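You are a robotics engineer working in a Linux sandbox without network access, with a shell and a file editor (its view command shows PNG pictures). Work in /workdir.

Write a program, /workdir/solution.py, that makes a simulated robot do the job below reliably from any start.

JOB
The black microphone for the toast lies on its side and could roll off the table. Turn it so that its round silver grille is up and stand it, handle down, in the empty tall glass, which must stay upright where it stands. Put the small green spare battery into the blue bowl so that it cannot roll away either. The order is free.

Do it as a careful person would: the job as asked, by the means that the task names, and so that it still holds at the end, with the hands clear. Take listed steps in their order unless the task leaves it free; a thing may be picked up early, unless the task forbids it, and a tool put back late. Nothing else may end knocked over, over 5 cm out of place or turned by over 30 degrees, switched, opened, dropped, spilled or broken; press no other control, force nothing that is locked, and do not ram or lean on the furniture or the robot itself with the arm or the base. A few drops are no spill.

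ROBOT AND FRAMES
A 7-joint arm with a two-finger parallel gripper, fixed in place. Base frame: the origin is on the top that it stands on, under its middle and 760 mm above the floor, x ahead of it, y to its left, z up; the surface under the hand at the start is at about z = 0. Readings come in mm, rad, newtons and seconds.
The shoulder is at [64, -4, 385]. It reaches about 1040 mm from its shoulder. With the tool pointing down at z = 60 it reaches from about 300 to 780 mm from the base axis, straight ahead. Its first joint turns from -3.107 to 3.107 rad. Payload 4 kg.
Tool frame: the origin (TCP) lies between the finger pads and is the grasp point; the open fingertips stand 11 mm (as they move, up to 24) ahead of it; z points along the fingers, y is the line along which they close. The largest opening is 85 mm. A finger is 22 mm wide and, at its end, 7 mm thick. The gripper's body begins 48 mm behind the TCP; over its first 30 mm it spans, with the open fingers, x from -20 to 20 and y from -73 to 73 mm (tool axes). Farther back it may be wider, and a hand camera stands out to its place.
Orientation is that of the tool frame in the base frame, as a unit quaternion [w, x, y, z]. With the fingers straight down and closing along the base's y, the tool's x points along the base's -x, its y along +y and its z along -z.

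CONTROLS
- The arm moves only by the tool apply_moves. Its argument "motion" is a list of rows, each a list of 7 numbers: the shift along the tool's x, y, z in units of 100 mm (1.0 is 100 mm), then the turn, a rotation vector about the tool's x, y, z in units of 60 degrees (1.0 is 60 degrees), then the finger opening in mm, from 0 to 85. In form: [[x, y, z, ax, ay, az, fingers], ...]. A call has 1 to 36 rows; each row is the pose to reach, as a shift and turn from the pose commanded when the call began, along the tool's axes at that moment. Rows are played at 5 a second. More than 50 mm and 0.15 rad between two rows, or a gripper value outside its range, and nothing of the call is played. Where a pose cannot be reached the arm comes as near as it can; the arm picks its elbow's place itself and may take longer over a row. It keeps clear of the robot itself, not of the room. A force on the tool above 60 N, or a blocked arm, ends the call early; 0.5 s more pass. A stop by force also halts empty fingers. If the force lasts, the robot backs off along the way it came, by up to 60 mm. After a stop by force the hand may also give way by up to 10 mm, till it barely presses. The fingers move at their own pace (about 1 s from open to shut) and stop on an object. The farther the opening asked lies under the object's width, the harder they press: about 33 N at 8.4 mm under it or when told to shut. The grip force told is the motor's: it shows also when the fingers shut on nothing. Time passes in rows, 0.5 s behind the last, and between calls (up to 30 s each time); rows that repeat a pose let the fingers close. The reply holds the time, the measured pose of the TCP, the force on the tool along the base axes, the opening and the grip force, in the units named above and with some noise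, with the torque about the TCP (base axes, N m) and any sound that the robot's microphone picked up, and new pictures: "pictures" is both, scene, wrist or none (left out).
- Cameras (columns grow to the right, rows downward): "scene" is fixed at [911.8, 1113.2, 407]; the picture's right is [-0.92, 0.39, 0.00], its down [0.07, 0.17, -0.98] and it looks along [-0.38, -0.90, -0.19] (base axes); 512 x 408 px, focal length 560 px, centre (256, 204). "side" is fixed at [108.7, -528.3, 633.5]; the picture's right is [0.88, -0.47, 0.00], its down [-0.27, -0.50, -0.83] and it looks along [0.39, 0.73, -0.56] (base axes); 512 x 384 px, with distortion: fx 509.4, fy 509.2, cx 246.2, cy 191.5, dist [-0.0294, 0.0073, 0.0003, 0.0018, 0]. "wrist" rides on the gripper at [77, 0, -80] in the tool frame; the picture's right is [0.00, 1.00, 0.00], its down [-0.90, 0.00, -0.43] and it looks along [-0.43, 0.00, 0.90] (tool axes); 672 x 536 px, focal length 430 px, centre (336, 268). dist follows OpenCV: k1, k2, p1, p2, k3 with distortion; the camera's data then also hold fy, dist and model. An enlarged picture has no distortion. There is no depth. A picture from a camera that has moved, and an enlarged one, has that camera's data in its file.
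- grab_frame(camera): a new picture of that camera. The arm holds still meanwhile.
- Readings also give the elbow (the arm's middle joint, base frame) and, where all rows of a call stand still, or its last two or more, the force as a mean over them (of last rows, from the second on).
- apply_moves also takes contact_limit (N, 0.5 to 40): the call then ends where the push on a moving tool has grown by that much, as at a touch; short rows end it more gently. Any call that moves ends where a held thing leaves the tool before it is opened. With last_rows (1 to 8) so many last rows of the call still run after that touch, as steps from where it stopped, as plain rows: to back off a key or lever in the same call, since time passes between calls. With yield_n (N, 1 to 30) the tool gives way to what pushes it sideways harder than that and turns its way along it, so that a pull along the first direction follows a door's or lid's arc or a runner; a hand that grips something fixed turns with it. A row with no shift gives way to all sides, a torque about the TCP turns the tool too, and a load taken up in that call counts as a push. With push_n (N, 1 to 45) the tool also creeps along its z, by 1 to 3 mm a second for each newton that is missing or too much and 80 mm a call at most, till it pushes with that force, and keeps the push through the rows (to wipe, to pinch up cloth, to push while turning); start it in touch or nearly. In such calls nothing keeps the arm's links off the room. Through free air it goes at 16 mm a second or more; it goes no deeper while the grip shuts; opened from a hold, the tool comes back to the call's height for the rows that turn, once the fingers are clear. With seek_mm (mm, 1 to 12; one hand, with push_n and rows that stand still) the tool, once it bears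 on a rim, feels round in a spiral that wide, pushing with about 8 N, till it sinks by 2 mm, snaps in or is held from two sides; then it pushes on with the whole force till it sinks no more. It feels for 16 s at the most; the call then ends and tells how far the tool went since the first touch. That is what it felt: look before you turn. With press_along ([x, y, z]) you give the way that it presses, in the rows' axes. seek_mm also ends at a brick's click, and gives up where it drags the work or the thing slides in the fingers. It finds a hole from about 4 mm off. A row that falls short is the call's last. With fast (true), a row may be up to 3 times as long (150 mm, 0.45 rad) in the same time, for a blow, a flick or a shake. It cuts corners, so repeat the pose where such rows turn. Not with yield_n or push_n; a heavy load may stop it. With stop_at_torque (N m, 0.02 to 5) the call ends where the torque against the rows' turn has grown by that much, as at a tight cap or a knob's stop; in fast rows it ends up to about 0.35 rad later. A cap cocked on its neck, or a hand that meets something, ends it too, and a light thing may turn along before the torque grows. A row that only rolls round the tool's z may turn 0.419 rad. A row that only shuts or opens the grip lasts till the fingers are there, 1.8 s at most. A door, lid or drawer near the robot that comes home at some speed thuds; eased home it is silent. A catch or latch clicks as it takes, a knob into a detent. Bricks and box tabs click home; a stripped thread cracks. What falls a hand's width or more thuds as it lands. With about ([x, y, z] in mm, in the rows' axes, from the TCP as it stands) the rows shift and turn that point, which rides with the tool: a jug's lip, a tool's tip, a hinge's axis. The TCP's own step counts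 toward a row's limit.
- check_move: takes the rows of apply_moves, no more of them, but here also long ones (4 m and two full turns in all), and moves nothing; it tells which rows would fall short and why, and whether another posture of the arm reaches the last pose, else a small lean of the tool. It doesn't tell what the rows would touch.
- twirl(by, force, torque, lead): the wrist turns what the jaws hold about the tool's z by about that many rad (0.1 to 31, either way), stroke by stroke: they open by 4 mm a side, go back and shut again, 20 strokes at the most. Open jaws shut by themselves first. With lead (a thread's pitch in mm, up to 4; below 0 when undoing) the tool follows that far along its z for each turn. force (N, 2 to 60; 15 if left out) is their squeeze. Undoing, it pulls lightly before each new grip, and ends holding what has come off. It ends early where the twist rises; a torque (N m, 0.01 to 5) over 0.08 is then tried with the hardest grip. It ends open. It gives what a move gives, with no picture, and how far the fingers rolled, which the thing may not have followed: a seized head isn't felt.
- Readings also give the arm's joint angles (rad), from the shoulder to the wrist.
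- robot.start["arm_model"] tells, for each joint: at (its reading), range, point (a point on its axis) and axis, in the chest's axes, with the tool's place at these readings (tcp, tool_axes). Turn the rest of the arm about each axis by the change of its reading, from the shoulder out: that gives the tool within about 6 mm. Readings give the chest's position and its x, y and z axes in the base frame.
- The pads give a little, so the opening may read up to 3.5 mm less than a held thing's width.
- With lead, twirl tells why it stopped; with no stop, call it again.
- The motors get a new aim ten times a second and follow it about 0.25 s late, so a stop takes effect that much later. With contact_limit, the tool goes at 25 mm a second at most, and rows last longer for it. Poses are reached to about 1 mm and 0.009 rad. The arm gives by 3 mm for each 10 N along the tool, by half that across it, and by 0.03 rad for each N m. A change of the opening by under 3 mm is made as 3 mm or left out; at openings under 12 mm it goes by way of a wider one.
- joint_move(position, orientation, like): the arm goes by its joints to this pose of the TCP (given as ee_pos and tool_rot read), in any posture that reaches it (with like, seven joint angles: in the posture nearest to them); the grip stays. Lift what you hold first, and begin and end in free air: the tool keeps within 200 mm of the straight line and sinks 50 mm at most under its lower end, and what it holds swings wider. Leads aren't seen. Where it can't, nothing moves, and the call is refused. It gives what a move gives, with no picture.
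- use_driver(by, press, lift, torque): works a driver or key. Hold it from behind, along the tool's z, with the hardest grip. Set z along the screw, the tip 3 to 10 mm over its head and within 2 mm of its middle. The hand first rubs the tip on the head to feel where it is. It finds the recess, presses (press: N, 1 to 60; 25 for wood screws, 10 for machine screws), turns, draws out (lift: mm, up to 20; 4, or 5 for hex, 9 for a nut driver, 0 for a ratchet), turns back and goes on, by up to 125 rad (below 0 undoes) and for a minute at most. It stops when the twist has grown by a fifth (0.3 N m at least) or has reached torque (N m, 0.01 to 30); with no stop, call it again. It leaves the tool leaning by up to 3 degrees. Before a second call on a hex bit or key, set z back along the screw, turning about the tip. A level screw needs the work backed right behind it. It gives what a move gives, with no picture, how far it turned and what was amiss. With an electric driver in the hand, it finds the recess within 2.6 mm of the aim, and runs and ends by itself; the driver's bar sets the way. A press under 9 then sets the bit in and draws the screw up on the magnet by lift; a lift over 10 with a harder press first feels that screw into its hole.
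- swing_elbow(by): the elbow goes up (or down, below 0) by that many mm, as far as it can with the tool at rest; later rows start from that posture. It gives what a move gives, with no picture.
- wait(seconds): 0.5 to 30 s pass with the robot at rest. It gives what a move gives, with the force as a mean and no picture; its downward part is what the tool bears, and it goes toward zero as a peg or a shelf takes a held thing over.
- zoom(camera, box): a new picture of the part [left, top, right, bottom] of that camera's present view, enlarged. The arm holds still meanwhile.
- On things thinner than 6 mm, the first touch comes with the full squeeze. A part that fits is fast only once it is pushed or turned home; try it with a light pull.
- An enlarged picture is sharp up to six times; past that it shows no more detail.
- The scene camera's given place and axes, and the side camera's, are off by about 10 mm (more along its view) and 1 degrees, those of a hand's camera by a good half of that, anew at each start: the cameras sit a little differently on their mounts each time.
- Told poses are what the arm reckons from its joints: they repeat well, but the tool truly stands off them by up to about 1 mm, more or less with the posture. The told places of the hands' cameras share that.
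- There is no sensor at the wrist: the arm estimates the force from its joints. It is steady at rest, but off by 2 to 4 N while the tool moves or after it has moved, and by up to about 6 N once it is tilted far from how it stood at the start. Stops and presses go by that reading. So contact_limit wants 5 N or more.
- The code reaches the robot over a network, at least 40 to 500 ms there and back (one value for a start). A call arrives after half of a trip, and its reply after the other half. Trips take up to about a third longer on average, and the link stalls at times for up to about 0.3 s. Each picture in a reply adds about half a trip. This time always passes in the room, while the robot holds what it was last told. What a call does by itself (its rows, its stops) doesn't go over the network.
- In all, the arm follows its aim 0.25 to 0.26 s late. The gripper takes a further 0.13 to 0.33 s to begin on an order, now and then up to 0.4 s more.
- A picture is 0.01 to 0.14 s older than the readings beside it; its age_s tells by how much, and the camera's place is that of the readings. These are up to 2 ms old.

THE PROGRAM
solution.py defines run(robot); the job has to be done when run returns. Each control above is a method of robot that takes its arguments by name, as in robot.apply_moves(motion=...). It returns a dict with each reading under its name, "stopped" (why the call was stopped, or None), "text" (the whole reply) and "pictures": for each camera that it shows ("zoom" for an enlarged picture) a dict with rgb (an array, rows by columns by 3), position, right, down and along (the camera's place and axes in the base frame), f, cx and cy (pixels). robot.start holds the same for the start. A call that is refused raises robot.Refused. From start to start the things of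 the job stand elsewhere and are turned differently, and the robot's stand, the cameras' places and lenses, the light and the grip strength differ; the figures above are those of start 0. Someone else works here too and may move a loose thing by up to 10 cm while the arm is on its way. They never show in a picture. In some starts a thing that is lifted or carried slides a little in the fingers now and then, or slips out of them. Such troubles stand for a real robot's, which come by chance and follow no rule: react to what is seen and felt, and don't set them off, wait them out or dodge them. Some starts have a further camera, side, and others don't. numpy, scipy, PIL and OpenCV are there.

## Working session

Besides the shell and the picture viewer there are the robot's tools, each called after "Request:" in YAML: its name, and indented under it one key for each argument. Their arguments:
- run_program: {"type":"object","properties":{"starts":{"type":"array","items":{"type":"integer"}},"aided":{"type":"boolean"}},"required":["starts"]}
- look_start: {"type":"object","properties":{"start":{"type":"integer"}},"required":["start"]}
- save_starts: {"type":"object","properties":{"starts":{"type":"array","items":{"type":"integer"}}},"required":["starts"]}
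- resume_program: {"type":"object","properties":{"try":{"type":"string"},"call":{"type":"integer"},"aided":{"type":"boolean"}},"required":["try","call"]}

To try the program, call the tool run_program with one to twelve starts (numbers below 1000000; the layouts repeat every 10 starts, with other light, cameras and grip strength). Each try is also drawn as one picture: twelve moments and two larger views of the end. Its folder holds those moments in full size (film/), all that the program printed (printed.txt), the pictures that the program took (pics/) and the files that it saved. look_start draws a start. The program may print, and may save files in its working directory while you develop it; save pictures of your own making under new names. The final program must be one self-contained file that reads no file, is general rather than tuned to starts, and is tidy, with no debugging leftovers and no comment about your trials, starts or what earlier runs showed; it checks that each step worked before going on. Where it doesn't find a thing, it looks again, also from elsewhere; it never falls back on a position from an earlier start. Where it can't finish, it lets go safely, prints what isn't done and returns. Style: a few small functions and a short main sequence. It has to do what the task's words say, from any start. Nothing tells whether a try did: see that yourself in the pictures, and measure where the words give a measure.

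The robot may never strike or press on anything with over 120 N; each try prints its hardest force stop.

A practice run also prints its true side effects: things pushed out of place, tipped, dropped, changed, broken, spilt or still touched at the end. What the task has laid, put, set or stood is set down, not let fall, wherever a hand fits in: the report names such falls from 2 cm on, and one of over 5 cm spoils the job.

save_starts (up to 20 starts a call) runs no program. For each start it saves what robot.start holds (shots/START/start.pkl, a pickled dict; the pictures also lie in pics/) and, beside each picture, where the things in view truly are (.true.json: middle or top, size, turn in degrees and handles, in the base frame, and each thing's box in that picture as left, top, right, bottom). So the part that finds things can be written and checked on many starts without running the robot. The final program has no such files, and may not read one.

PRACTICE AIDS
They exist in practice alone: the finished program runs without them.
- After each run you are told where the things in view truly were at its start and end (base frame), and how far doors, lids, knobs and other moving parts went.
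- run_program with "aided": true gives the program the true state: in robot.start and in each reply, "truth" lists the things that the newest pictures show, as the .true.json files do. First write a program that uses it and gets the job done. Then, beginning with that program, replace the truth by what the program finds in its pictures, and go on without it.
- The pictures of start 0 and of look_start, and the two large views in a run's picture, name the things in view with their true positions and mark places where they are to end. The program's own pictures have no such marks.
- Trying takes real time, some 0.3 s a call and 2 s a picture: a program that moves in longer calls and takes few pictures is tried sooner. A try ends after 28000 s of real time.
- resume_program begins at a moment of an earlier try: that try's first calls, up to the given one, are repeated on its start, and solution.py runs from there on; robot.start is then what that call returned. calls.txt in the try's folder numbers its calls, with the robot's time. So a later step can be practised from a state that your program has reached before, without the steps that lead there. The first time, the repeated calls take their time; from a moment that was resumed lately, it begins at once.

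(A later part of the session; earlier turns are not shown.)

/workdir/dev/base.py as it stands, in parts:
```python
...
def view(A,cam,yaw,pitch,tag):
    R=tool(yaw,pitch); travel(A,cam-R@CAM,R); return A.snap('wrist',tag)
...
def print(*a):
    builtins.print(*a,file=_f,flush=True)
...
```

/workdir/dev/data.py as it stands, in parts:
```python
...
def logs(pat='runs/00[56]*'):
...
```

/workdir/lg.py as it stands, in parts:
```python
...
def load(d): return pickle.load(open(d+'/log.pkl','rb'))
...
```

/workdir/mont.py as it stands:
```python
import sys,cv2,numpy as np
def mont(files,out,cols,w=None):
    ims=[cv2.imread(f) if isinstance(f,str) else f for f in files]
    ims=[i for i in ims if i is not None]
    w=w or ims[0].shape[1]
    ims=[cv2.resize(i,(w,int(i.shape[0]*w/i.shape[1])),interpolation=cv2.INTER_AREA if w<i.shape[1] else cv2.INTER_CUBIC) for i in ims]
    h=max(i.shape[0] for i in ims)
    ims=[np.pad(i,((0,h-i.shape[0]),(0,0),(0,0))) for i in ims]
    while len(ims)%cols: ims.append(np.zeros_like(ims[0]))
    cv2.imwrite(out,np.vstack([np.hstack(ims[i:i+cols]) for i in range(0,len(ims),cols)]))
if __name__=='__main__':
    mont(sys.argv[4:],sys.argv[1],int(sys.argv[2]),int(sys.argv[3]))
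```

```bash
cd /workdir/dev && cat > see.py <<'EOF'
from collections import namedtuple

import cv2
import numpy as np
from scipy.optimize import least_squares
from scipy.spatial.transform import Rotation

UP = np.array([0, 0, 1.0])
RIM_RADIUS, RIM_Z, GLASS_FLOOR = 29.4, 134.5, 11
HANDLE_LENGTH = 161
GRIP_AT = 146
HANDLE_RADIUS, HANDLE_TAPER = 18.3, 0.016


def unit(vector):
    return np.asarray(vector) / np.linalg.norm(vector)


def heading(yaw):
    return np.array([np.cos(yaw), np.sin(yaw), 0])


def at_height(point, z):
    return np.append(point[:2], z)


def apart(a, b):
    return np.linalg.norm((a - b)[..., :2], axis=-1)


def grid(centre, half, step):
    ticks = step * np.arange(-(half // step), half // step + 1)
    x, y = np.meshgrid(ticks, ticks)
    return np.dstack([x, y, 0 * x]) + centre


def ramp(value, zero, one):
    return np.clip((value - zero) / (one - zero), 0, 1)


def green(r, g, b):
    return ramp((g - np.maximum(r, b)) / (g + 15), 0.18, 0.28)


def blue(r, g, b):
    return ramp((b - r) / (b + 15), 0.10, 0.18) * ramp((b - g) / (b + 15), 0.02, 0.08)


def black(r, g, b):
    return ramp(g, 105, 75) * ramp(abs(g - r) / (g + 15), 0.22, 0.12)


Shape = namedtuple("Shape", "name colour z length width corner")
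BATTERY = Shape("battery", green, 9, 42, 14, 1)
BOWL = Shape("bowl", blue, 60, 136, 136, 68)
HANDLE = Shape("microphone", black, 27, HANDLE_LENGTH, 35, 3)
Sighting = namedtuple("Sighting", "score place yaw")


class Camera:
    def __init__(self):
        self.mount = np.zeros(6)
        self.gain = np.ones(3)


class View:
    def __init__(self, picture, camera, opening):
        self.picture, self.camera, self.opening = picture, camera, opening
        self.centre = np.array([picture["cx"], picture["cy"]]) - 0.5

    @property
    def rgb(self):
        return (self.picture["rgb"] * self.camera.gain).astype(np.float32)

    def pose(self):
        told = np.column_stack([self.picture[key] for key in ("right", "down", "along")])
        shift, turn = np.split(self.camera.mount, 2)
        return (self.picture["position"] + told @ shift,
                told @ Rotation.from_rotvec(turn, degrees=True).as_matrix())

    def project(self, points):
        eye, axes = self.pose()
        local = (points - eye) @ axes
        return self.centre + self.picture["f"] * local[..., :2] / np.maximum(local[..., 2:], 1)

    def ray(self, pixel):
        return self.pose()[1] @ np.append((pixel - self.centre) / self.picture["f"], 1)

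    def on_plane(self, pixel, z):
        eye, ray = self.pose()[0], self.ray(pixel)
        return eye + ray * (z - eye[2]) / ray[2]

    def colours(self, points):
        return np.moveaxis(sample(self.rgb, self.project(points)), -1, 0)

    def shows(self, points, margin=0):
        u, v = np.moveaxis(self.project(points) - self.centre, -1, 0)
        inside = (abs(u) < self.centre[0] - margin) & (abs(v) < self.centre[1] - margin)
        return inside & ((v < 40 - margin) | (abs(u) < 1.8 * self.opening - 35 - margin))


def sample(image, pixels):
    return cv2.remap(image, pixels.astype(np.float32), None, cv2.INTER_LINEAR, borderMode=cv2.BORDER_REPLICATE)


def stencil(shape, yaw, step):
    points = grid(0, shape.length / 2 + 14, step)
    along = abs(points @ heading(yaw)) - shape.length / 2 + shape.corner
    across = abs(points @ heading(yaw + np.pi / 2)) - shape.width / 2 + shape.corner
    outside = np.hypot(np.maximum(along, 0), np.maximum(across, 0)) - shape.corner
    body = ramp(outside, step / 2, -step / 2) if shape.corner >= step else ramp(np.maximum(along, across) - shape.corner, step / 2, -step / 2)
    border = (outside < 10) * (1 - body)
    return body / body.sum() - border / border.sum()


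def match(view, shape, centre, reach, step, yaws):
    points = grid(at_height(centre, shape.z), reach + shape.length / 2 + 14, step)
    colour = np.where(view.shows(points), shape.colour(*view.colours(points)), 0.25).astype(np.float32)
    allowed = apart(points, centre) < reach
    found = []
    for yaw in yaws if shape.length > shape.width else [0]:
        score = cv2.filter2D(colour, -1, stencil(shape, yaw, step)) * allowed
        found.append(Sighting(score.max(), points.reshape(-1, 3)[score.argmax()], yaw))
    return max(found, key=lambda sighting: sighting.score)


def locate(view, shape, centre, reach):
    rough = match(view, shape, centre, reach, 2.0, np.arange(0, np.pi, 0.09))
    return match(view, shape, rough.place, 8, 0.7, rough.yaw + np.linspace(-0.1, 0.1, 15))


def ring_score(view, points, radius, width=1.3):
    step = points[0, 1, 0] - points[0, 0, 0]
    grey = cv2.GaussianBlur(view.colours(points).mean(0), (0, 0), 0.7)
    gx, gy = cv2.Sobel(grey, -1, 1, 0), cv2.Sobel(grey, -1, 0, 1)
    grain = np.median(cv2.Sobel(cv2.GaussianBlur(view.rgb.mean(2), (0, 0), 0.7), -1, 1, 0) ** 2)
    power = gx * gx + gy * gy + 12 * grain + 1e-3
    x, y, _ = np.moveaxis(grid(0, radius + 3 * width + step, step), 2, 0)
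    ring = np.exp(-0.5 * ((np.hypot(x, y) - radius) / width) ** 2)
    ring, twice = ring / ring.sum(), 2 * np.arctan2(y, x)
    return (cv2.filter2D((gx * gx - gy * gy) / power, -1, ring * np.cos(twice))
            + cv2.filter2D(2 * gx * gy / power, -1, ring * np.sin(twice)))
EOF
cat > t5.py <<'EOF'
from see import *; from data import *; import time
M=pickle.load(open('M.pkl','rb'))
NAMES={'battery':'aa battery','bowl':'small bowl','microphone':'microphone'}
def true(T,shape):
    t=T[NAMES[shape.name]]; c=np.array(t['centre'],float); y=np.radians(t['yaw'])
    if shape is HANDLE: y-=np.pi/2; c=c+heading(y)*(80.5-109)
    return c,y
def camera(name,L):
    c=Camera(); c.mount=M[name]
    c.gain=220/np.percentile(np.array([p['rgb'] for t,p,T,r in L if t=='survey']).reshape(-1,3),95,axis=0)
    return c
def fmt(s,c,y):
    d=s.place-c
    return '%.2f (%5.1f %5.1f %5.1f°)'%(s.score,d@heading(y),d@heading(y+np.pi/2),np.degrees((s.yaw-y+np.pi/2)%np.pi-np.pi/2))
if __name__=='__main__':
  for name,L in logs():
    cam=camera(name,L); print(name)
    TT={}
    for t,p,T,r in L:
        if t=='survey': TT=T
    for shape in(BATTERY,BOWL,HANDLE):
        t0=time.time(); c,y=true(TT,shape); o=[]
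        for t,p,T,r in L:
            if t=='survey':
                v=View(p,cam,r['opening']); s=locate(v,shape,v.pose()[0],450)
                o.append(fmt(s,c,y) if apart(s.place,c)<60 else '%.2f FALSE'%s.score)
        print('  ',shape.name[:4],' | '.join(o),'%.1fs'%(time.time()-t0))
        o=[]
        for t,p,T,r in L:
            if t in {'battery':('bat','batnear','batdone'),'bowl':('overbowl','batdone'),'microphone':('micpre','micnear')}[shape.name]:
                c,y=true(T,shape); v=View(p,cam,r['opening']); o.append(t+' '+fmt(locate(v,shape,c,130),c,y))
        print('        ',' | '.join(o))
EOF
python3 t5.py
```

```text
005_start0Traceback (most recent call last):
  File "/workdir/dev/t5.py", line 25, in <module>
    v=View(p,cam,r['opening']); s=locate(v,shape,v.pose()[0],450)
                 ~^^^^^^^^^^^
KeyError: 'opening'
```

```bash
cd /workdir/dev && sed -i "s/r\['opening'\]/OPEN[t]/g" t5.py && sed -i "s/^NAMES=/OPEN=dict(survey=85,glass=85,bat=85,batnear=36,batdone=30,overbowl=14,micpre=70,micnear=70,micshut=35,lift2=35,standoff=35,atrim=35,back=85)\nOPEN['in']=35\nNAMES=/" t5.py && python3 t5.py
```

```text
005_start0
   batt 0.13 FALSE | 0.75 (  4.2   0.3  -0.3°) | 0.74 (  3.2   1.1   0.5°) | 0.13 FALSE | 0.13 FALSE 2.1s
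         bat 0.77 (  4.9  -0.0  -0.3°) | batnear 0.78 (  2.8  -0.3   0.5°) | batdone 0.55 (  2.0  -0.8   0.5°)
   bowl 0.09 FALSE | 0.53 ( 13.4  -8.0 -90.0°) | 0.90 (  2.3  -1.0 -90.0°) | 0.71 ( -5.7  -8.4 -90.0°) | 0.09 FALSE 0.3s
         overbowl 0.91 (  0.7   0.0 -90.0°) | batdone 0.88 (  0.7   0.0 -90.0°)
   micr 0.50 FALSE | 0.53 FALSE | 0.62 ( -2.1  -0.6  -1.5°) | 0.80 (  6.5   1.4  -0.7°) | 0.54 FALSE 3.2s
         micpre 0.85 ( -0.7   1.3  -1.5°) | micnear 0.81 (  2.7  -0.1   0.1°)
005_start11
   batt 0.13 FALSE | 0.67 (  6.4   0.8   0.2°) | 0.69 (  3.6   0.8   0.2°) | 0.13 FALSE | 0.13 FALSE 2.0s
         bat 0.72 (  2.8   0.2   0.2°) | batnear 0.70 (  0.9  -0.4   0.2°) | batdone 0.50 (  1.4   0.1   0.5°)
   bowl 0.09 FALSE | 0.70 (  6.6  -6.8 -90.0°) | 0.89 (  0.0  -0.9 -90.0°) | 0.37 (-15.2  -7.4 -90.0°) | 0.09 FALSE 0.3s
         overbowl 0.92 (  0.0   0.0 -90.0°) | batdone 0.78 (  0.0   0.7 -90.0°)
   micr 0.56 FALSE | 0.55 FALSE | 0.55 ( -2.4  -0.1  -0.7°) | 0.51 ( 55.9   0.5  -0.7°) | 0.54 FALSE 3.6s
         micpre 0.85 ( -0.0   2.0  -1.5°) | micnear 0.81 (  2.0   2.0  -1.5°)
005_start5
   batt 0.13 FALSE | 0.37 (  6.8   6.5 -35.0°) | 0.74 (  5.7   1.7  -2.4°) | 0.13 FALSE | 0.13 FALSE 2.5s
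         bat 0.77 (  4.0   0.5  -1.3°) | batnear 0.78 (  4.0   0.5  -0.5°) | batdone 0.79 (  3.5  -1.1   0.5°)
   bowl 0.09 FALSE | 0.76 (  5.9  -3.4 -90.0°) | 0.93 (  1.0   0.6 -90.0°) | 0.41 (-13.3  -7.5 -90.0°) | 0.09 FALSE 0.4s
         overbowl 0.93 (  0.7   0.0 -90.0°) | batdone 0.89 (  0.7   0.0 -90.0°)
   micr 0.55 FALSE | 0.46 FALSE | 0.74 ( -1.5  -0.9  -1.5°) | 0.55 ( 54.9  -0.2  -0.7°) | 0.49 FALSE 3.8s
         micpre 0.87 ( -1.3  -0.1   0.1°) | micnear 0.78 (  1.3  -0.1   0.1°)
006_start1
   batt 0.13 FALSE | 0.67 (  3.8   0.3   0.2°) | 0.69 (  1.6   0.8   0.2°) | 0.13 FALSE | 0.13 FALSE 2.3s
         bat 0.73 (  2.1  -0.0   0.2°) | batnear 0.73 (  0.9  -0.4   0.2°) | batdone 0.73 (  1.4  -0.6  -0.3°)
   bowl 0.09 FALSE | 0.72 (  9.1  -6.4 -90.0°) | 0.89 (  1.9  -0.3 -90.0°) | 0.55 (-11.5  -9.5 -90.0°) | 0.09 FALSE 0.3s
         overbowl 0.94 (  0.7   0.0 -90.0°) | batdone 0.86 (  1.3   0.0 -90.0°)
   micr 0.34 FALSE | 0.34 FALSE | 0.68 ( -1.7  -0.0  -0.7°) | 0.59 ( 48.3   1.2  -0.7°) | 0.48 FALSE 3.9s
         micpre 0.86 ( -0.7   1.3  -0.7°) | micnear 0.82 (  0.7   0.6   0.1°)
006_start12
   batt 0.13 FALSE | 0.14 FALSE | 0.13 FALSE | 0.79 (  6.8   1.8  -1.0°) | 0.72 (  7.1  -0.4  -0.2°) 2.5s
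         bat 0.77 (  3.5   0.3  -0.2°) | batnear 0.76 (  3.7  -1.0  -0.2°) | batdone 0.83 (  2.8  -0.0  -1.2°)
   bowl 0.09 FALSE | 0.09 FALSE | 0.18 ( 11.0 -17.3  45.0°) | 0.88 ( -0.7  -0.5  45.0°) | 0.88 ( -3.2  -0.1  45.0°) 0.4s
         overbowl 0.91 ( -0.5   0.5  45.0°) | batdone 0.86 (  0.1   0.9  45.0°)
   micr 0.46 FALSE | 0.53 FALSE | 0.41 FALSE | 0.38 FALSE | 0.82 (  1.3   0.3  -0.1°) 4.0s
         micpre 0.84 ( -0.1   0.9  -0.1°) | micnear 0.80 (  1.9   0.9  -0.1°)
006_start13
   batt 0.15 FALSE | 0.13 FALSE | 0.61 (  7.9   3.0  -1.4°) | 0.67 (  4.6   1.7  -0.5°) | 0.13 FALSE 2.5s
         bat 0.71 (  3.4   0.1   0.3°) | batnear 0.75 (  2.0  -0.6   1.1°) | batdone 0.84 (  2.1  -0.6  -0.3°)
   bowl 0.09 FALSE | 0.78 ( -1.3  -1.0 -90.0°) | 0.90 ( -1.3  -2.9 -90.0°) | 0.51 (-12.3  -6.9 -90.0°) | 0.09 FALSE 0.4s
         overbowl 0.87 ( -0.0  -2.0 -90.0°) | batdone 0.85 (  0.7  -0.7 -90.0°)
   micr 0.52 FALSE | 0.54 FALSE | 0.53 ( -2.5   1.9   0.1°) | 0.73 ( 23.2   3.2  -1.5°) | 0.46 FALSE 4.0s
         micpre 0.85 ( -0.7   0.6   0.1°) | micnear 0.80 (  6.7   1.3   0.1°)
006_start14
   batt 0.14 FALSE | 0.71 (  5.6  -3.5   0.2°) | 0.13 FALSE | 0.14 FALSE | 0.13 FALSE 2.4s
         bat 0.78 (  7.6   0.4   0.2°) | batnear 0.77 (  9.1   0.1   0.2°) | batdone 0.60 (  9.3   0.5   0.5°)
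   bowl 0.09 FALSE | 0.73 (  1.2  -5.7 -90.0°) | 0.94 (  0.4  -2.7 -90.0°) | 0.38 ( -8.6  -6.8 -90.0°) | 0.09 FALSE 0.4s
         overbowl 0.82 ( -0.0  -1.4 -90.0°) | batdone 0.77 (  0.0   0.7 -90.0°)
   micr 0.54 FALSE | 0.36 FALSE | 0.68 ( -2.2   3.7  -0.7°) | 0.56 ( 54.1   2.4  -0.7°) | 0.48 FALSE 3.9s
         micpre 0.87 (  2.0   1.3  -0.7°) | micnear 0.85 (  3.4   0.6   0.1°)
006_start15
   batt 0.13 FALSE | 0.36 (  7.3   6.9 -43.4°) | 0.73 (  6.7   1.1  -2.4°) | 0.14 FALSE | 0.13 FALSE 2.5s
         bat 0.78 (  4.7   0.6  -0.5°) | batnear 0.80 (  4.7   0.6  -0.5°) | batdone 0.51 (  2.0   0.1   0.5°)
   bowl 0.09 FALSE | 0.75 (  5.1  -4.3 -90.0°) | 0.89 ( -0.1  -0.1 -90.0°) | 0.49 (-12.2  -8.2 -90.0°) | 0.09 FALSE 0.4s
         overbowl 0.93 (  0.0   0.0 -90.0°) | batdone 0.88 (  0.0   0.7 -90.0°)
   micr 0.53 FALSE | 0.42 FALSE | 0.75 ( -1.0  -0.3  -1.5°) | 0.58 ( 55.7  -0.2  -1.5°) | 0.46 FALSE 4.0s
         micpre 0.87 ( -0.7   0.6  -0.7°) | micnear 0.84 (  0.7   0.6  -0.7°)
006_start2
   batt 0.14 FALSE | 0.13 FALSE | 0.13 FALSE | 0.79 (  6.4   2.1  -1.8°) | 0.72 (  7.4   0.5  -0.2°) 2.4s
         bat 0.77 (  4.3  -0.2  -0.2°) | batnear 0.76 (  4.3  -0.2  -0.2°) | batdone 0.53 (  4.8   0.8  -1.2°)
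   bowl 0.09 FALSE | 0.09 FALSE | 0.23 ( 10.9 -13.8  45.0°) | 0.94 (  0.4   0.7  45.0°) | 0.91 ( -0.9   0.6  45.0°) 0.4s
         overbowl 0.94 ( -0.9   0.9  45.0°) | batdone 0.87 ( -0.9   1.9  45.0°)
   micr 0.39 FALSE | 0.38 FALSE | 0.40 FALSE | 0.36 FALSE | 0.86 ( -0.6   0.1  -0.9°) 3.9s
         micpre 0.87 (  0.0   0.0  -0.1°) | micnear 0.83 (  0.9  -0.1  -0.1°)
006_start3
   batt 0.13 FALSE | 0.13 FALSE | 0.69 (  6.1   1.8  -0.5°) | 0.74 (  2.0   1.6  -0.5°) | 0.13 FALSE 2.5s
         bat 0.77 (  3.4   0.1   0.3°) | batnear 0.79 (  2.0  -0.6   0.3°) | batdone 0.53 (  2.7  -0.6  -0.0°)
   bowl 0.09 FALSE | 0.72 (  1.0   0.8 -90.0°) | 0.85 (  0.6  -1.6 -90.0°) | 0.52 (-13.5  -7.6 -90.0°) | 0.09 FALSE 0.4s
         overbowl 0.82 ( -0.0  -1.4 -90.0°) | batdone 0.82 (  0.7   0.0 -90.0°)
   micr 0.54 FALSE | 0.51 FALSE | 0.51 ( -0.4  -0.7  -0.7°) | 0.73 ( 21.8   4.6  -2.3°) | 0.48 FALSE 4.0s
         micpre 0.84 ( -0.0   1.3  -1.5°) | micnear 0.80 (  5.4   2.0  -1.5°)
006_start4
   batt 0.14 FALSE | 0.64 ( 10.3   1.5   0.2°) | 0.13 FALSE | 0.13 FALSE | 0.13 FALSE 2.5s
         bat 0.71 (  7.0   0.2   0.2°) | batnear 0.70 (  5.4   0.4   1.0°) | batdone 0.55 (  9.3   0.5   0.5°)
   bowl 0.09 FALSE | 0.75 (  6.4  -7.1 -90.0°) | 0.91 ( -0.5   1.5 -90.0°) | 0.47 (-16.3  -4.6 -90.0°) | 0.09 FALSE 0.4s
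         overbowl 0.91 ( -0.0  -0.7 -90.0°) | batdone 0.84 (  0.0   0.7 -90.0°)
   micr 0.52 FALSE | 0.52 FALSE | 0.73 ( -4.1  -1.8  -0.7°) | 0.55 ( 53.8  -3.0  -1.5°) | 0.46 FALSE 3.9s
         micpre 0.84 ( -1.3   1.9   0.1°) | micnear 0.78 (  0.6   0.6   0.1°)
006_start6
   batt 0.60 (  3.3   1.2  -0.5°) | 0.59 (  3.2  -0.5  -0.5°) | 0.13 FALSE | 0.13 FALSE | 0.13 FALSE 2.5s
         bat 0.72 (  9.2   1.4  -0.5°) | batnear 0.72 (  9.8   1.3  -0.5°) | batdone 0.82 (  7.9   1.5   0.9°)
   bowl 0.85 (  2.3  -2.3 -45.0°) | 0.89 (  0.4  -1.7 -45.0°) | 0.09 FALSE | 0.09 FALSE | 0.09 FALSE 0.4s
         overbowl 0.93 (  1.4  -1.4 -45.0°) | batdone 0.89 (  1.4  -1.4 -45.0°)
   micr 0.32 FALSE | 0.86 (  0.3   0.3  -0.2°) | 0.34 FALSE | 0.28 FALSE | 0.51 FALSE 3.9s
         micpre 0.85 ( -0.9   1.9  -1.0°) | micnear 0.78 (  0.9   1.9  -0.2°)
006_start7
   batt 0.74 (  5.0   0.4  -0.9°) | 0.64 (  0.2  -1.5  -0.1°) | 0.13 FALSE | 0.13 FALSE | 0.13 FALSE 2.4s
         bat 0.74 (  5.8  -0.7  -0.1°) | batnear 0.75 (  2.7  -0.8  -0.1°) | batdone 0.80 (  2.8   0.3  -0.1°)
   bowl 0.72 ( -1.5   1.0 -45.0°) | 0.76 ( -0.3   2.3 -45.0°) | 0.09 FALSE | 0.09 FALSE | 0.09 FALSE 0.4s
         overbowl 0.81 (  0.5   0.5 -45.0°) | batdone 0.82 (  0.5   0.5 -45.0°)
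   micr 0.22 FALSE | 0.82 (  1.2  -0.6  -0.2°) | 0.37 FALSE | 0.51 FALSE | 0.51 FALSE 3.9s
         micpre 0.81 (  1.0   1.0  -0.2°) | micnear 0.79 (  6.2   0.5  -0.2°)
006_start8
   batt 0.13 FALSE | 0.60 (  4.3  -0.1  -0.0°) | 0.67 (  1.6   0.7  -0.9°) | 0.13 FALSE | 0.13 FALSE 2.5s
         bat 0.69 (  8.0  -0.1  -0.0°) | batnear 0.67 (  7.5  -1.3  -0.0°) | batdone 0.76 (  9.3  -0.2   0.5°)
   bowl 0.09 FALSE | 0.75 (  4.9  -3.4 -90.0°) | 0.85 (  0.7  -0.1 -90.0°) | 0.54 (-15.2  -2.5 -90.0°) | 0.09 FALSE 0.4s
         overbowl 0.87 ( -0.0  -0.7 -90.0°) | batdone 0.87 (  0.0   0.7 -90.0°)
   micr 0.51 FALSE | 0.53 FALSE | 0.48 ( -3.8  -1.5  -0.7°) | 0.75 ( 19.3  -0.5  -0.7°) | 0.50 FALSE 4.1s
         micpre 0.85 (  0.7   0.6  -0.7°) | micnear 0.79 (  2.6   0.6   0.1°)
006_start9
   batt 0.14 FALSE | 0.14 FALSE | 0.73 (  6.2  -0.6  -0.9°) | 0.77 (  9.3  -0.4  -1.2°) | 0.13 FALSE 2.4s
         bat 0.78 (  5.3   0.8  -0.9°) | batnear 0.79 (  4.6   0.7  -0.1°) | batdone 0.50 (  0.7  -0.0   0.5°)
   bowl 0.09 FALSE | 0.60 ( 14.4  -3.7 -90.0°) | 0.87 (  0.2  -1.2 -90.0°) | 0.75 ( -5.9  -3.4 -90.0°) | 0.09 FALSE 0.3s
         overbowl 0.89 ( -0.7  -0.7 -90.0°) | batdone 0.86 (  0.0   0.0 -90.0°)
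   micr 0.53 FALSE | 0.55 FALSE | 0.36 FALSE | 0.81 ( -0.6   3.1  -1.5°) | 0.54 FALSE 3.7s
         micpre 0.82 (  0.7   2.0  -1.5°) | micnear 0.77 ( 26.0   1.3  -1.5°)
```

```bash
cd /workdir/dev && cat > t6.py <<'EOF'
from t5 import *
import sys; sys.path.insert(0,'/workdir')
from mont import mont
CAMERA_AT=np.array([77.3,0,-79])
def toolpose(p):
    # told camera -> tool
    C=np.column_stack([p[k] for k in('right','down','along')])
    a=np.radians(25.5)
    Ct=np.column_stack([[0,1,0],[-np.cos(a),0,-np.sin(a)],[-np.sin(a),0,np.cos(a)]])
    R=C@Ct.T
    return p['position']-R@CAMERA_AT,R
def box(*spans): return np.stack(np.meshgrid(*(np.linspace(a,b,2) for a,b in spans)),-1).reshape(-1,3)
out=[]
for name,L in list(logs())[::3]:
    cam=camera(name,L)
    for tag in('survey','micpre','batnear','overbowl'):
        t,p,T,r=[x for x in L if x[0]==tag][0]; w=OPEN[t]
        v=View(p,cam,w); o,R=toolpose(p); im=p['rgb'][...,::-1].copy()
        for side in(1,-1):
            tip=25-13*(w/85)**3
            P=np.vstack([box((-12,12),(w/2-1,w/2+8),(-20,tip)),box((-20,20),(w/2-1,w/4+52),(-48,-40))])*[1,side,1]
            cv2.polylines(im,[cv2.convexHull(v.project(o+P@R.T).astype(np.int32))],True,(0,0,255),2)
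        out.append(im)
mont(out,'/workdir/v/a.png',4,480)
EOF
python3 t6.py
```

```text
(no output)
```

View /workdir/v/a.png

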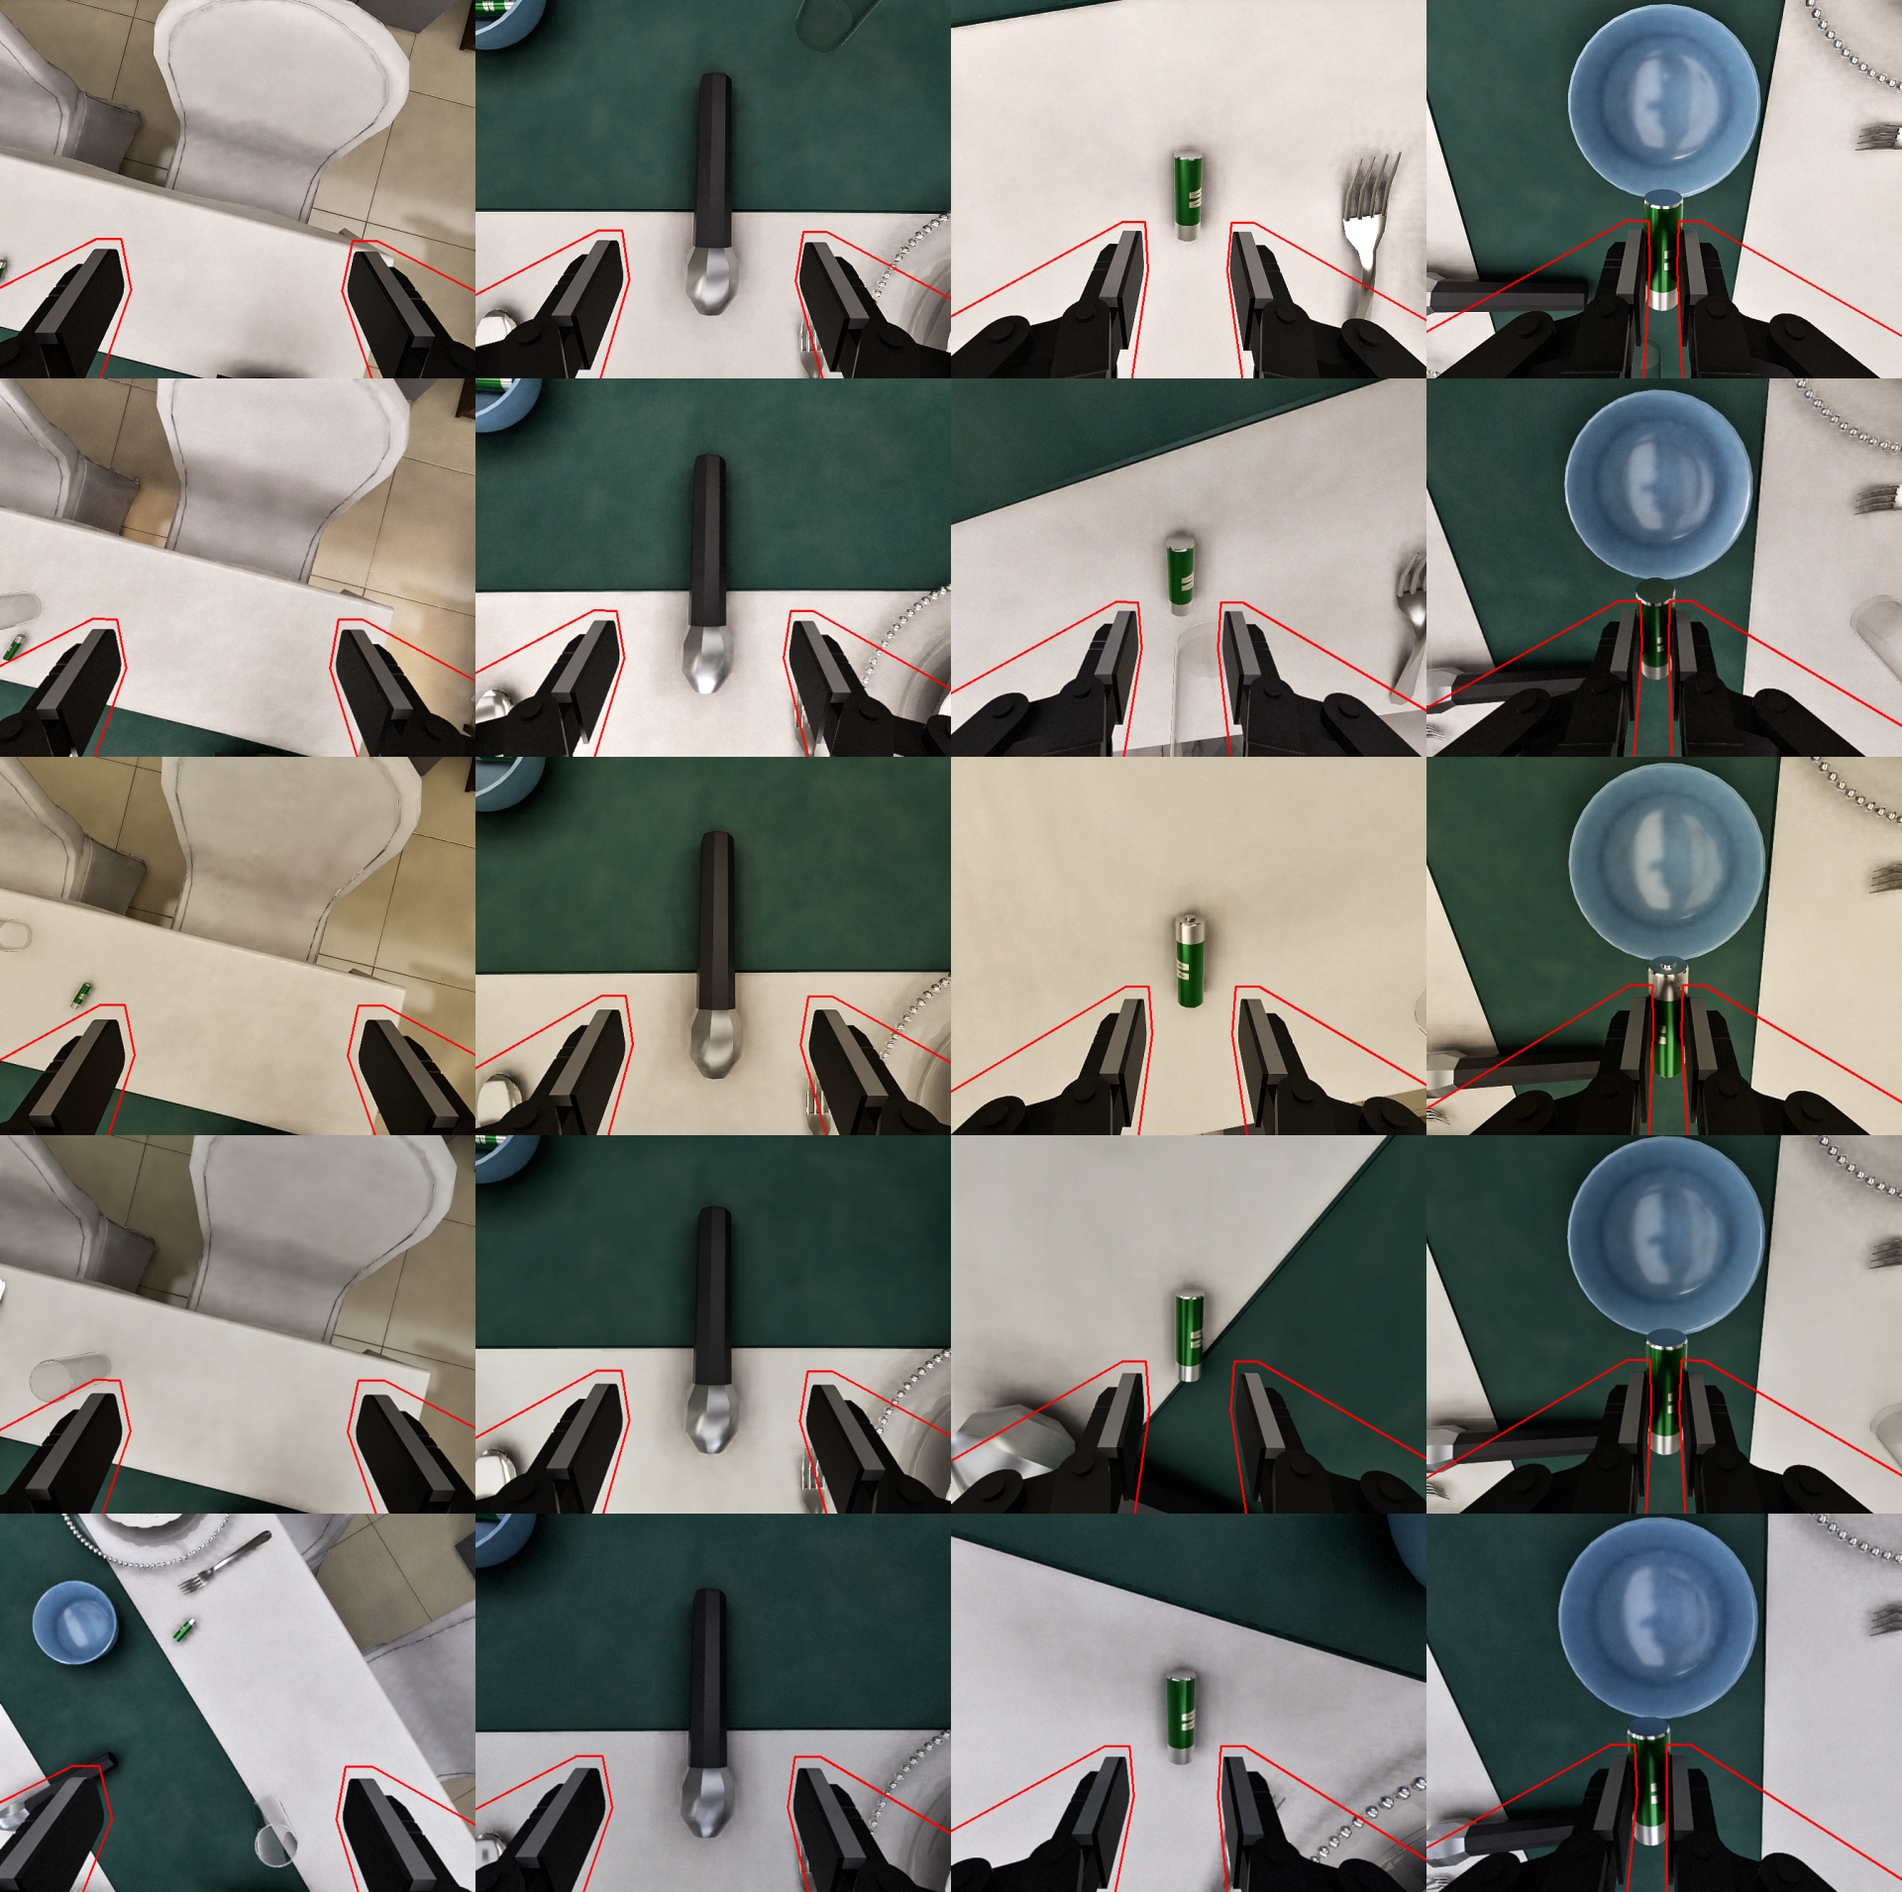

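```bash
cd /workdir/dev && python3 - <<'EOF'
s=open('see.py').read()
s=s.replace('''    def __init__(self, picture, camera, opening):
        self.picture, self.camera, self.opening = picture, camera, opening
''','''    def __init__(self, picture, camera, hand, opening):
        self.picture, self.camera, self.hand, self.opening = picture, camera, hand, opening
''')
a=s.index('    def shows('); b=s.index('def sample(')
s=s[:a]+'''    def shows(self, points):
        free = np.pad(np.ones(np.array(self.picture["rgb"].shape[:2]) - 2, np.uint8), 1)
        for finger in fingers(self.opening):
            cv2.fillConvexPoly(free, cv2.convexHull(self.project(self.hand.carry(finger)).astype(np.int32)), 0)
        return sample(free, self.project(points)) > 0


class Pose(namedtuple("Pose", "position rotation")):
    def carry(self, points):
        return self.position + points @ self.rotation.T


def block(*spans):
    return np.stack(np.meshgrid(*(np.linspace(*span, 7) for span in spans)), -1).reshape(-1, 3)


def fingers(opening):
    inner, tip = opening / 2 - 1, 24 - 13 * (opening / 85) ** 3
    finger = np.vstack([block((-12, 12), (inner, inner + 10), (-30, tip)),
                        block((-20, 20), (inner, opening / 4 + 52), (-48, -40))])
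    return finger, finger * [1, -1, 1]


'''+s[b:]
s=s.replace('''    outside = np.hypot(np.maximum(along, 0), np.maximum(across, 0)) - shape.corner
    body = ramp(outside, step / 2, -step / 2) if shape.corner >= step else ramp(np.maximum(along, across) - shape.corner, step / 2, -step / 2)
''','''    outside = np.hypot(np.maximum(along, 0), np.maximum(across, 0)) - shape.corner
    body = ramp(outside, step / 2, -step / 2)
''').replace('green, 9, 42, 14, 1)','green, 9, 40, 14, 2)').replace("ramp(g, 105, 75)","ramp(g, 95, 70)")
s+='''

def head_yaw(view, handle):
    def roundness(yaw):
        points = grid(at_height(handle.place, 25) + heading(yaw) * 108, 45, 1.0)
        return ring_score(view, points, 25, 2.5)[38:53, 38:53].max()
    return roundness(handle.yaw), roundness(handle.yaw + np.pi)
'''
open('see.py','w').write(s)
s=open('t5.py').read()
s=s.replace("View(p,cam,OPEN[t])","mk(p,cam,t)").replace("def fmt",'''CAMERA_AT=np.array([77.3,0,-79])
def toolpose(p):
    C=np.column_stack([p[k] for k in('right','down','along')])
    a=np.radians(25.5)
    Ct=np.column_stack([[0,1,0],[-np.cos(a),0,-np.sin(a)],[-np.sin(a),0,np.cos(a)]])
    R=C@Ct.T
    return Pose(p['position']-R@CAMERA_AT,R)
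def mk(p,cam,t): return View(p,cam,toolpose(p),OPEN[t])
def fmt''')
open('t5.py','w').write(s)
EOF
cat > t7.py <<'EOF'
from t5 import *
for name,L in logs():
    cam=camera(name,L); o=[]
    TT=[T for t,p,T,r in L if t=='survey'][-1]
    for t,p,T,r in L:
        if t in('survey','micpre','micnear'):
            c,y=true(TT,HANDLE); v=mk(p,cam,t); s=locate(v,HANDLE,v.pose()[0],450)
            h=head_yaw(v,s)
            if np.cos(s.yaw-y)<0: h=h[::-1]
            o.append((fmt(s,c,y) if apart(s.place,c)<60 else '%.2f F'%s.score)+' [%.2f %.2f]'%h)
    print(name[4:],' | '.join(o))
EOF
python3 t7.py
```

```text
start0 0.52 F [0.06 0.01] | 0.52 F [0.15 0.16] | 0.88 (  0.6  -0.7  -0.7°) [0.39 0.02] | 0.86 ( -2.2   2.1  -0.7°) [0.44 0.05] | 0.50 F [-0.02 0.11] | 0.86 ( -0.3   0.6  -0.7°) [0.47 0.06] | 0.82 (  1.4   0.1   0.1°) [0.41 0.03]
start11 0.56 F [0.15 0.10] | 0.49 F [0.12 0.17] | 0.88 (  1.6   0.6  -0.7°) [0.29 0.02] | 0.84 ( -1.4   1.1  -0.7°) [0.41 0.05] | 0.53 F [0.12 0.08] | 0.85 (  0.1   0.8  -0.7°) [0.34 0.04] | 0.82 (  1.7   0.3   0.1°) [0.19 0.01]
start5 0.51 F [0.15 0.06] | 0.34 F [0.20 0.12] | 0.88 (  0.5  -0.3  -0.7°) [0.30 -0.01] | 0.84 ( -0.5   1.1  -0.7°) [0.43 0.13] | 0.47 F [0.02 0.07] | 0.87 ( -1.0  -0.2   0.1°) [0.35 0.07] | 0.79 (  0.9   0.2   0.1°) [0.29 0.05]
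start1 0.32 F [0.18 0.06] | 0.33 F [0.10 0.04] | 0.87 (  1.0   0.6  -0.7°) [0.27 0.01] | 0.79 (  3.1   1.8  -0.7°) [0.38 0.04] | 0.47 F [0.07 0.01] | 0.86 ( -0.8   0.8   0.1°) [0.35 0.06] | 0.83 (  0.7   0.8   0.1°) [0.27 -0.01]
start12 0.48 F [0.03 0.06] | 0.55 F [0.10 -0.01] | 0.43 F [0.10 0.07] | 0.64 (  1.1   0.3  -0.9°) [0.29 0.03] | 0.83 (  0.8   0.8  -0.1°) [0.49 0.02] | 0.84 (  0.1   0.6  -0.1°) [0.43 0.06] | 0.80 (  1.5   0.9  -0.1°) [0.36 0.00]
start13 0.51 F [0.16 0.16] | 0.55 F [0.15 0.17] | 0.88 (  3.5   1.9  -0.7°) [0.10 -0.01] | 0.82 (  1.2   3.9  -1.5°) [0.40 0.00] | 0.48 F [0.08 0.21] | 0.86 ( -0.2   0.8   0.1°) [0.36 0.05] | 0.80 (  7.0   1.4   0.1°) [0.24 0.07]
start14 0.55 F [0.11 0.06] | 0.36 F [0.07 0.12] | 0.88 (  1.7   4.3  -0.7°) [0.36 -0.01] | 0.85 ( -4.5   3.1  -0.7°) [0.44 -0.04] | 0.50 F [0.06 0.05] | 0.87 (  1.9   0.9  -0.7°) [0.47 0.07] | 0.86 (  3.4   0.5   0.1°) [0.28 0.03]
start15 0.47 F [0.14 0.08] | 0.35 F [0.08 0.02] | 0.89 (  1.0  -0.3  -0.7°) [0.35 0.01] | 0.81 (  6.4   0.5  -0.7°) [0.45 0.14] | 0.47 F [-0.01 0.02] | 0.88 ( -0.8   0.8  -0.7°) [0.40 0.06] | 0.84 (  0.6  -0.2   0.1°) [0.35 0.02]
start2 0.37 F [0.09 0.07] | 0.34 F [0.03 0.12] | 0.41 F [0.15 0.04] | 0.42 ( -3.8  -1.9  -1.7°) [0.24 0.02] | 0.87 ( -0.5   0.1  -0.9°) [0.41 0.02] | 0.87 ( -0.2   0.9  -0.9°) [0.39 0.04] | 0.83 (  1.7  -0.1  -0.1°) [0.35 0.06]
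start3 0.52 F [0.09 0.14] | 0.58 F [0.19 0.20] | 0.84 (  0.9  -0.1  -0.7°) [0.34 0.01] | 0.81 (  0.3   4.6  -1.5°) [0.50 0.11] | 0.46 F [0.09 0.02] | 0.84 (  0.1   0.9  -1.5°) [0.43 0.10] | 0.81 (  2.6   2.0  -1.5°) [0.33 -0.01]
start4 0.44 F [0.16 0.05] | 0.44 F [0.15 0.18] | 0.87 ( -2.0  -1.2  -0.7°) [0.39 0.01] | 0.81 (  1.8  -3.1   0.1°) [0.51 0.15] | 0.47 F [0.02 0.03] | 0.84 ( -1.6   0.7   0.9°) [0.44 0.10] | 0.78 ( -0.3  -0.4   1.8°) [0.38 0.05]
start6 0.23 F [0.03 0.00] | 0.87 (  0.3   0.3  -0.2°) [0.48 0.00] | 0.30 F [0.08 0.07] | 0.34 F [0.00 0.09] | 0.47 F [0.16 0.01] | 0.85 ( -0.9   1.1  -0.2°) [0.48 0.05] | 0.78 (  0.6   1.9  -0.2°) [0.47 0.01]
start7 0.27 ( -9.9  -5.9  -8.9°) [0.03 0.03] | 0.84 (  1.3  -0.5  -0.2°) [0.35 0.01] | 0.64 (  5.3  -0.4  -0.2°) [0.40 0.08] | 0.43 F [0.13 0.09] | 0.48 F [0.19 0.01] | 0.82 (  0.9   0.7  -0.2°) [0.35 0.05] | 0.79 (  5.8   0.5  -0.2°) [0.24 0.01]
start8 0.51 F [0.09 0.17] | 0.50 F [0.03 0.17] | 0.87 ( -0.5  -0.9  -0.7°) [0.22 0.02] | 0.82 ( -0.0  -0.5   0.1°) [0.40 0.03] | 0.52 F [0.09 0.07] | 0.86 (  0.1   0.6  -0.7°) [0.38 0.05] | 0.80 (  2.7   0.0   0.1°) [0.25 0.05]
start9 0.54 F [0.07 0.03] | 0.57 F [0.15 0.16] | 0.59 ( -3.4   0.2  -1.5°) [0.33 0.02] | 0.82 ( -0.6   1.0   0.1°) [0.42 0.02] | 0.50 F [0.08 0.01] | 0.83 (  0.3   2.1  -1.5°) [0.40 0.05] | 0.77 (  5.3   2.1  -1.5°) [0.31 -0.04]
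```

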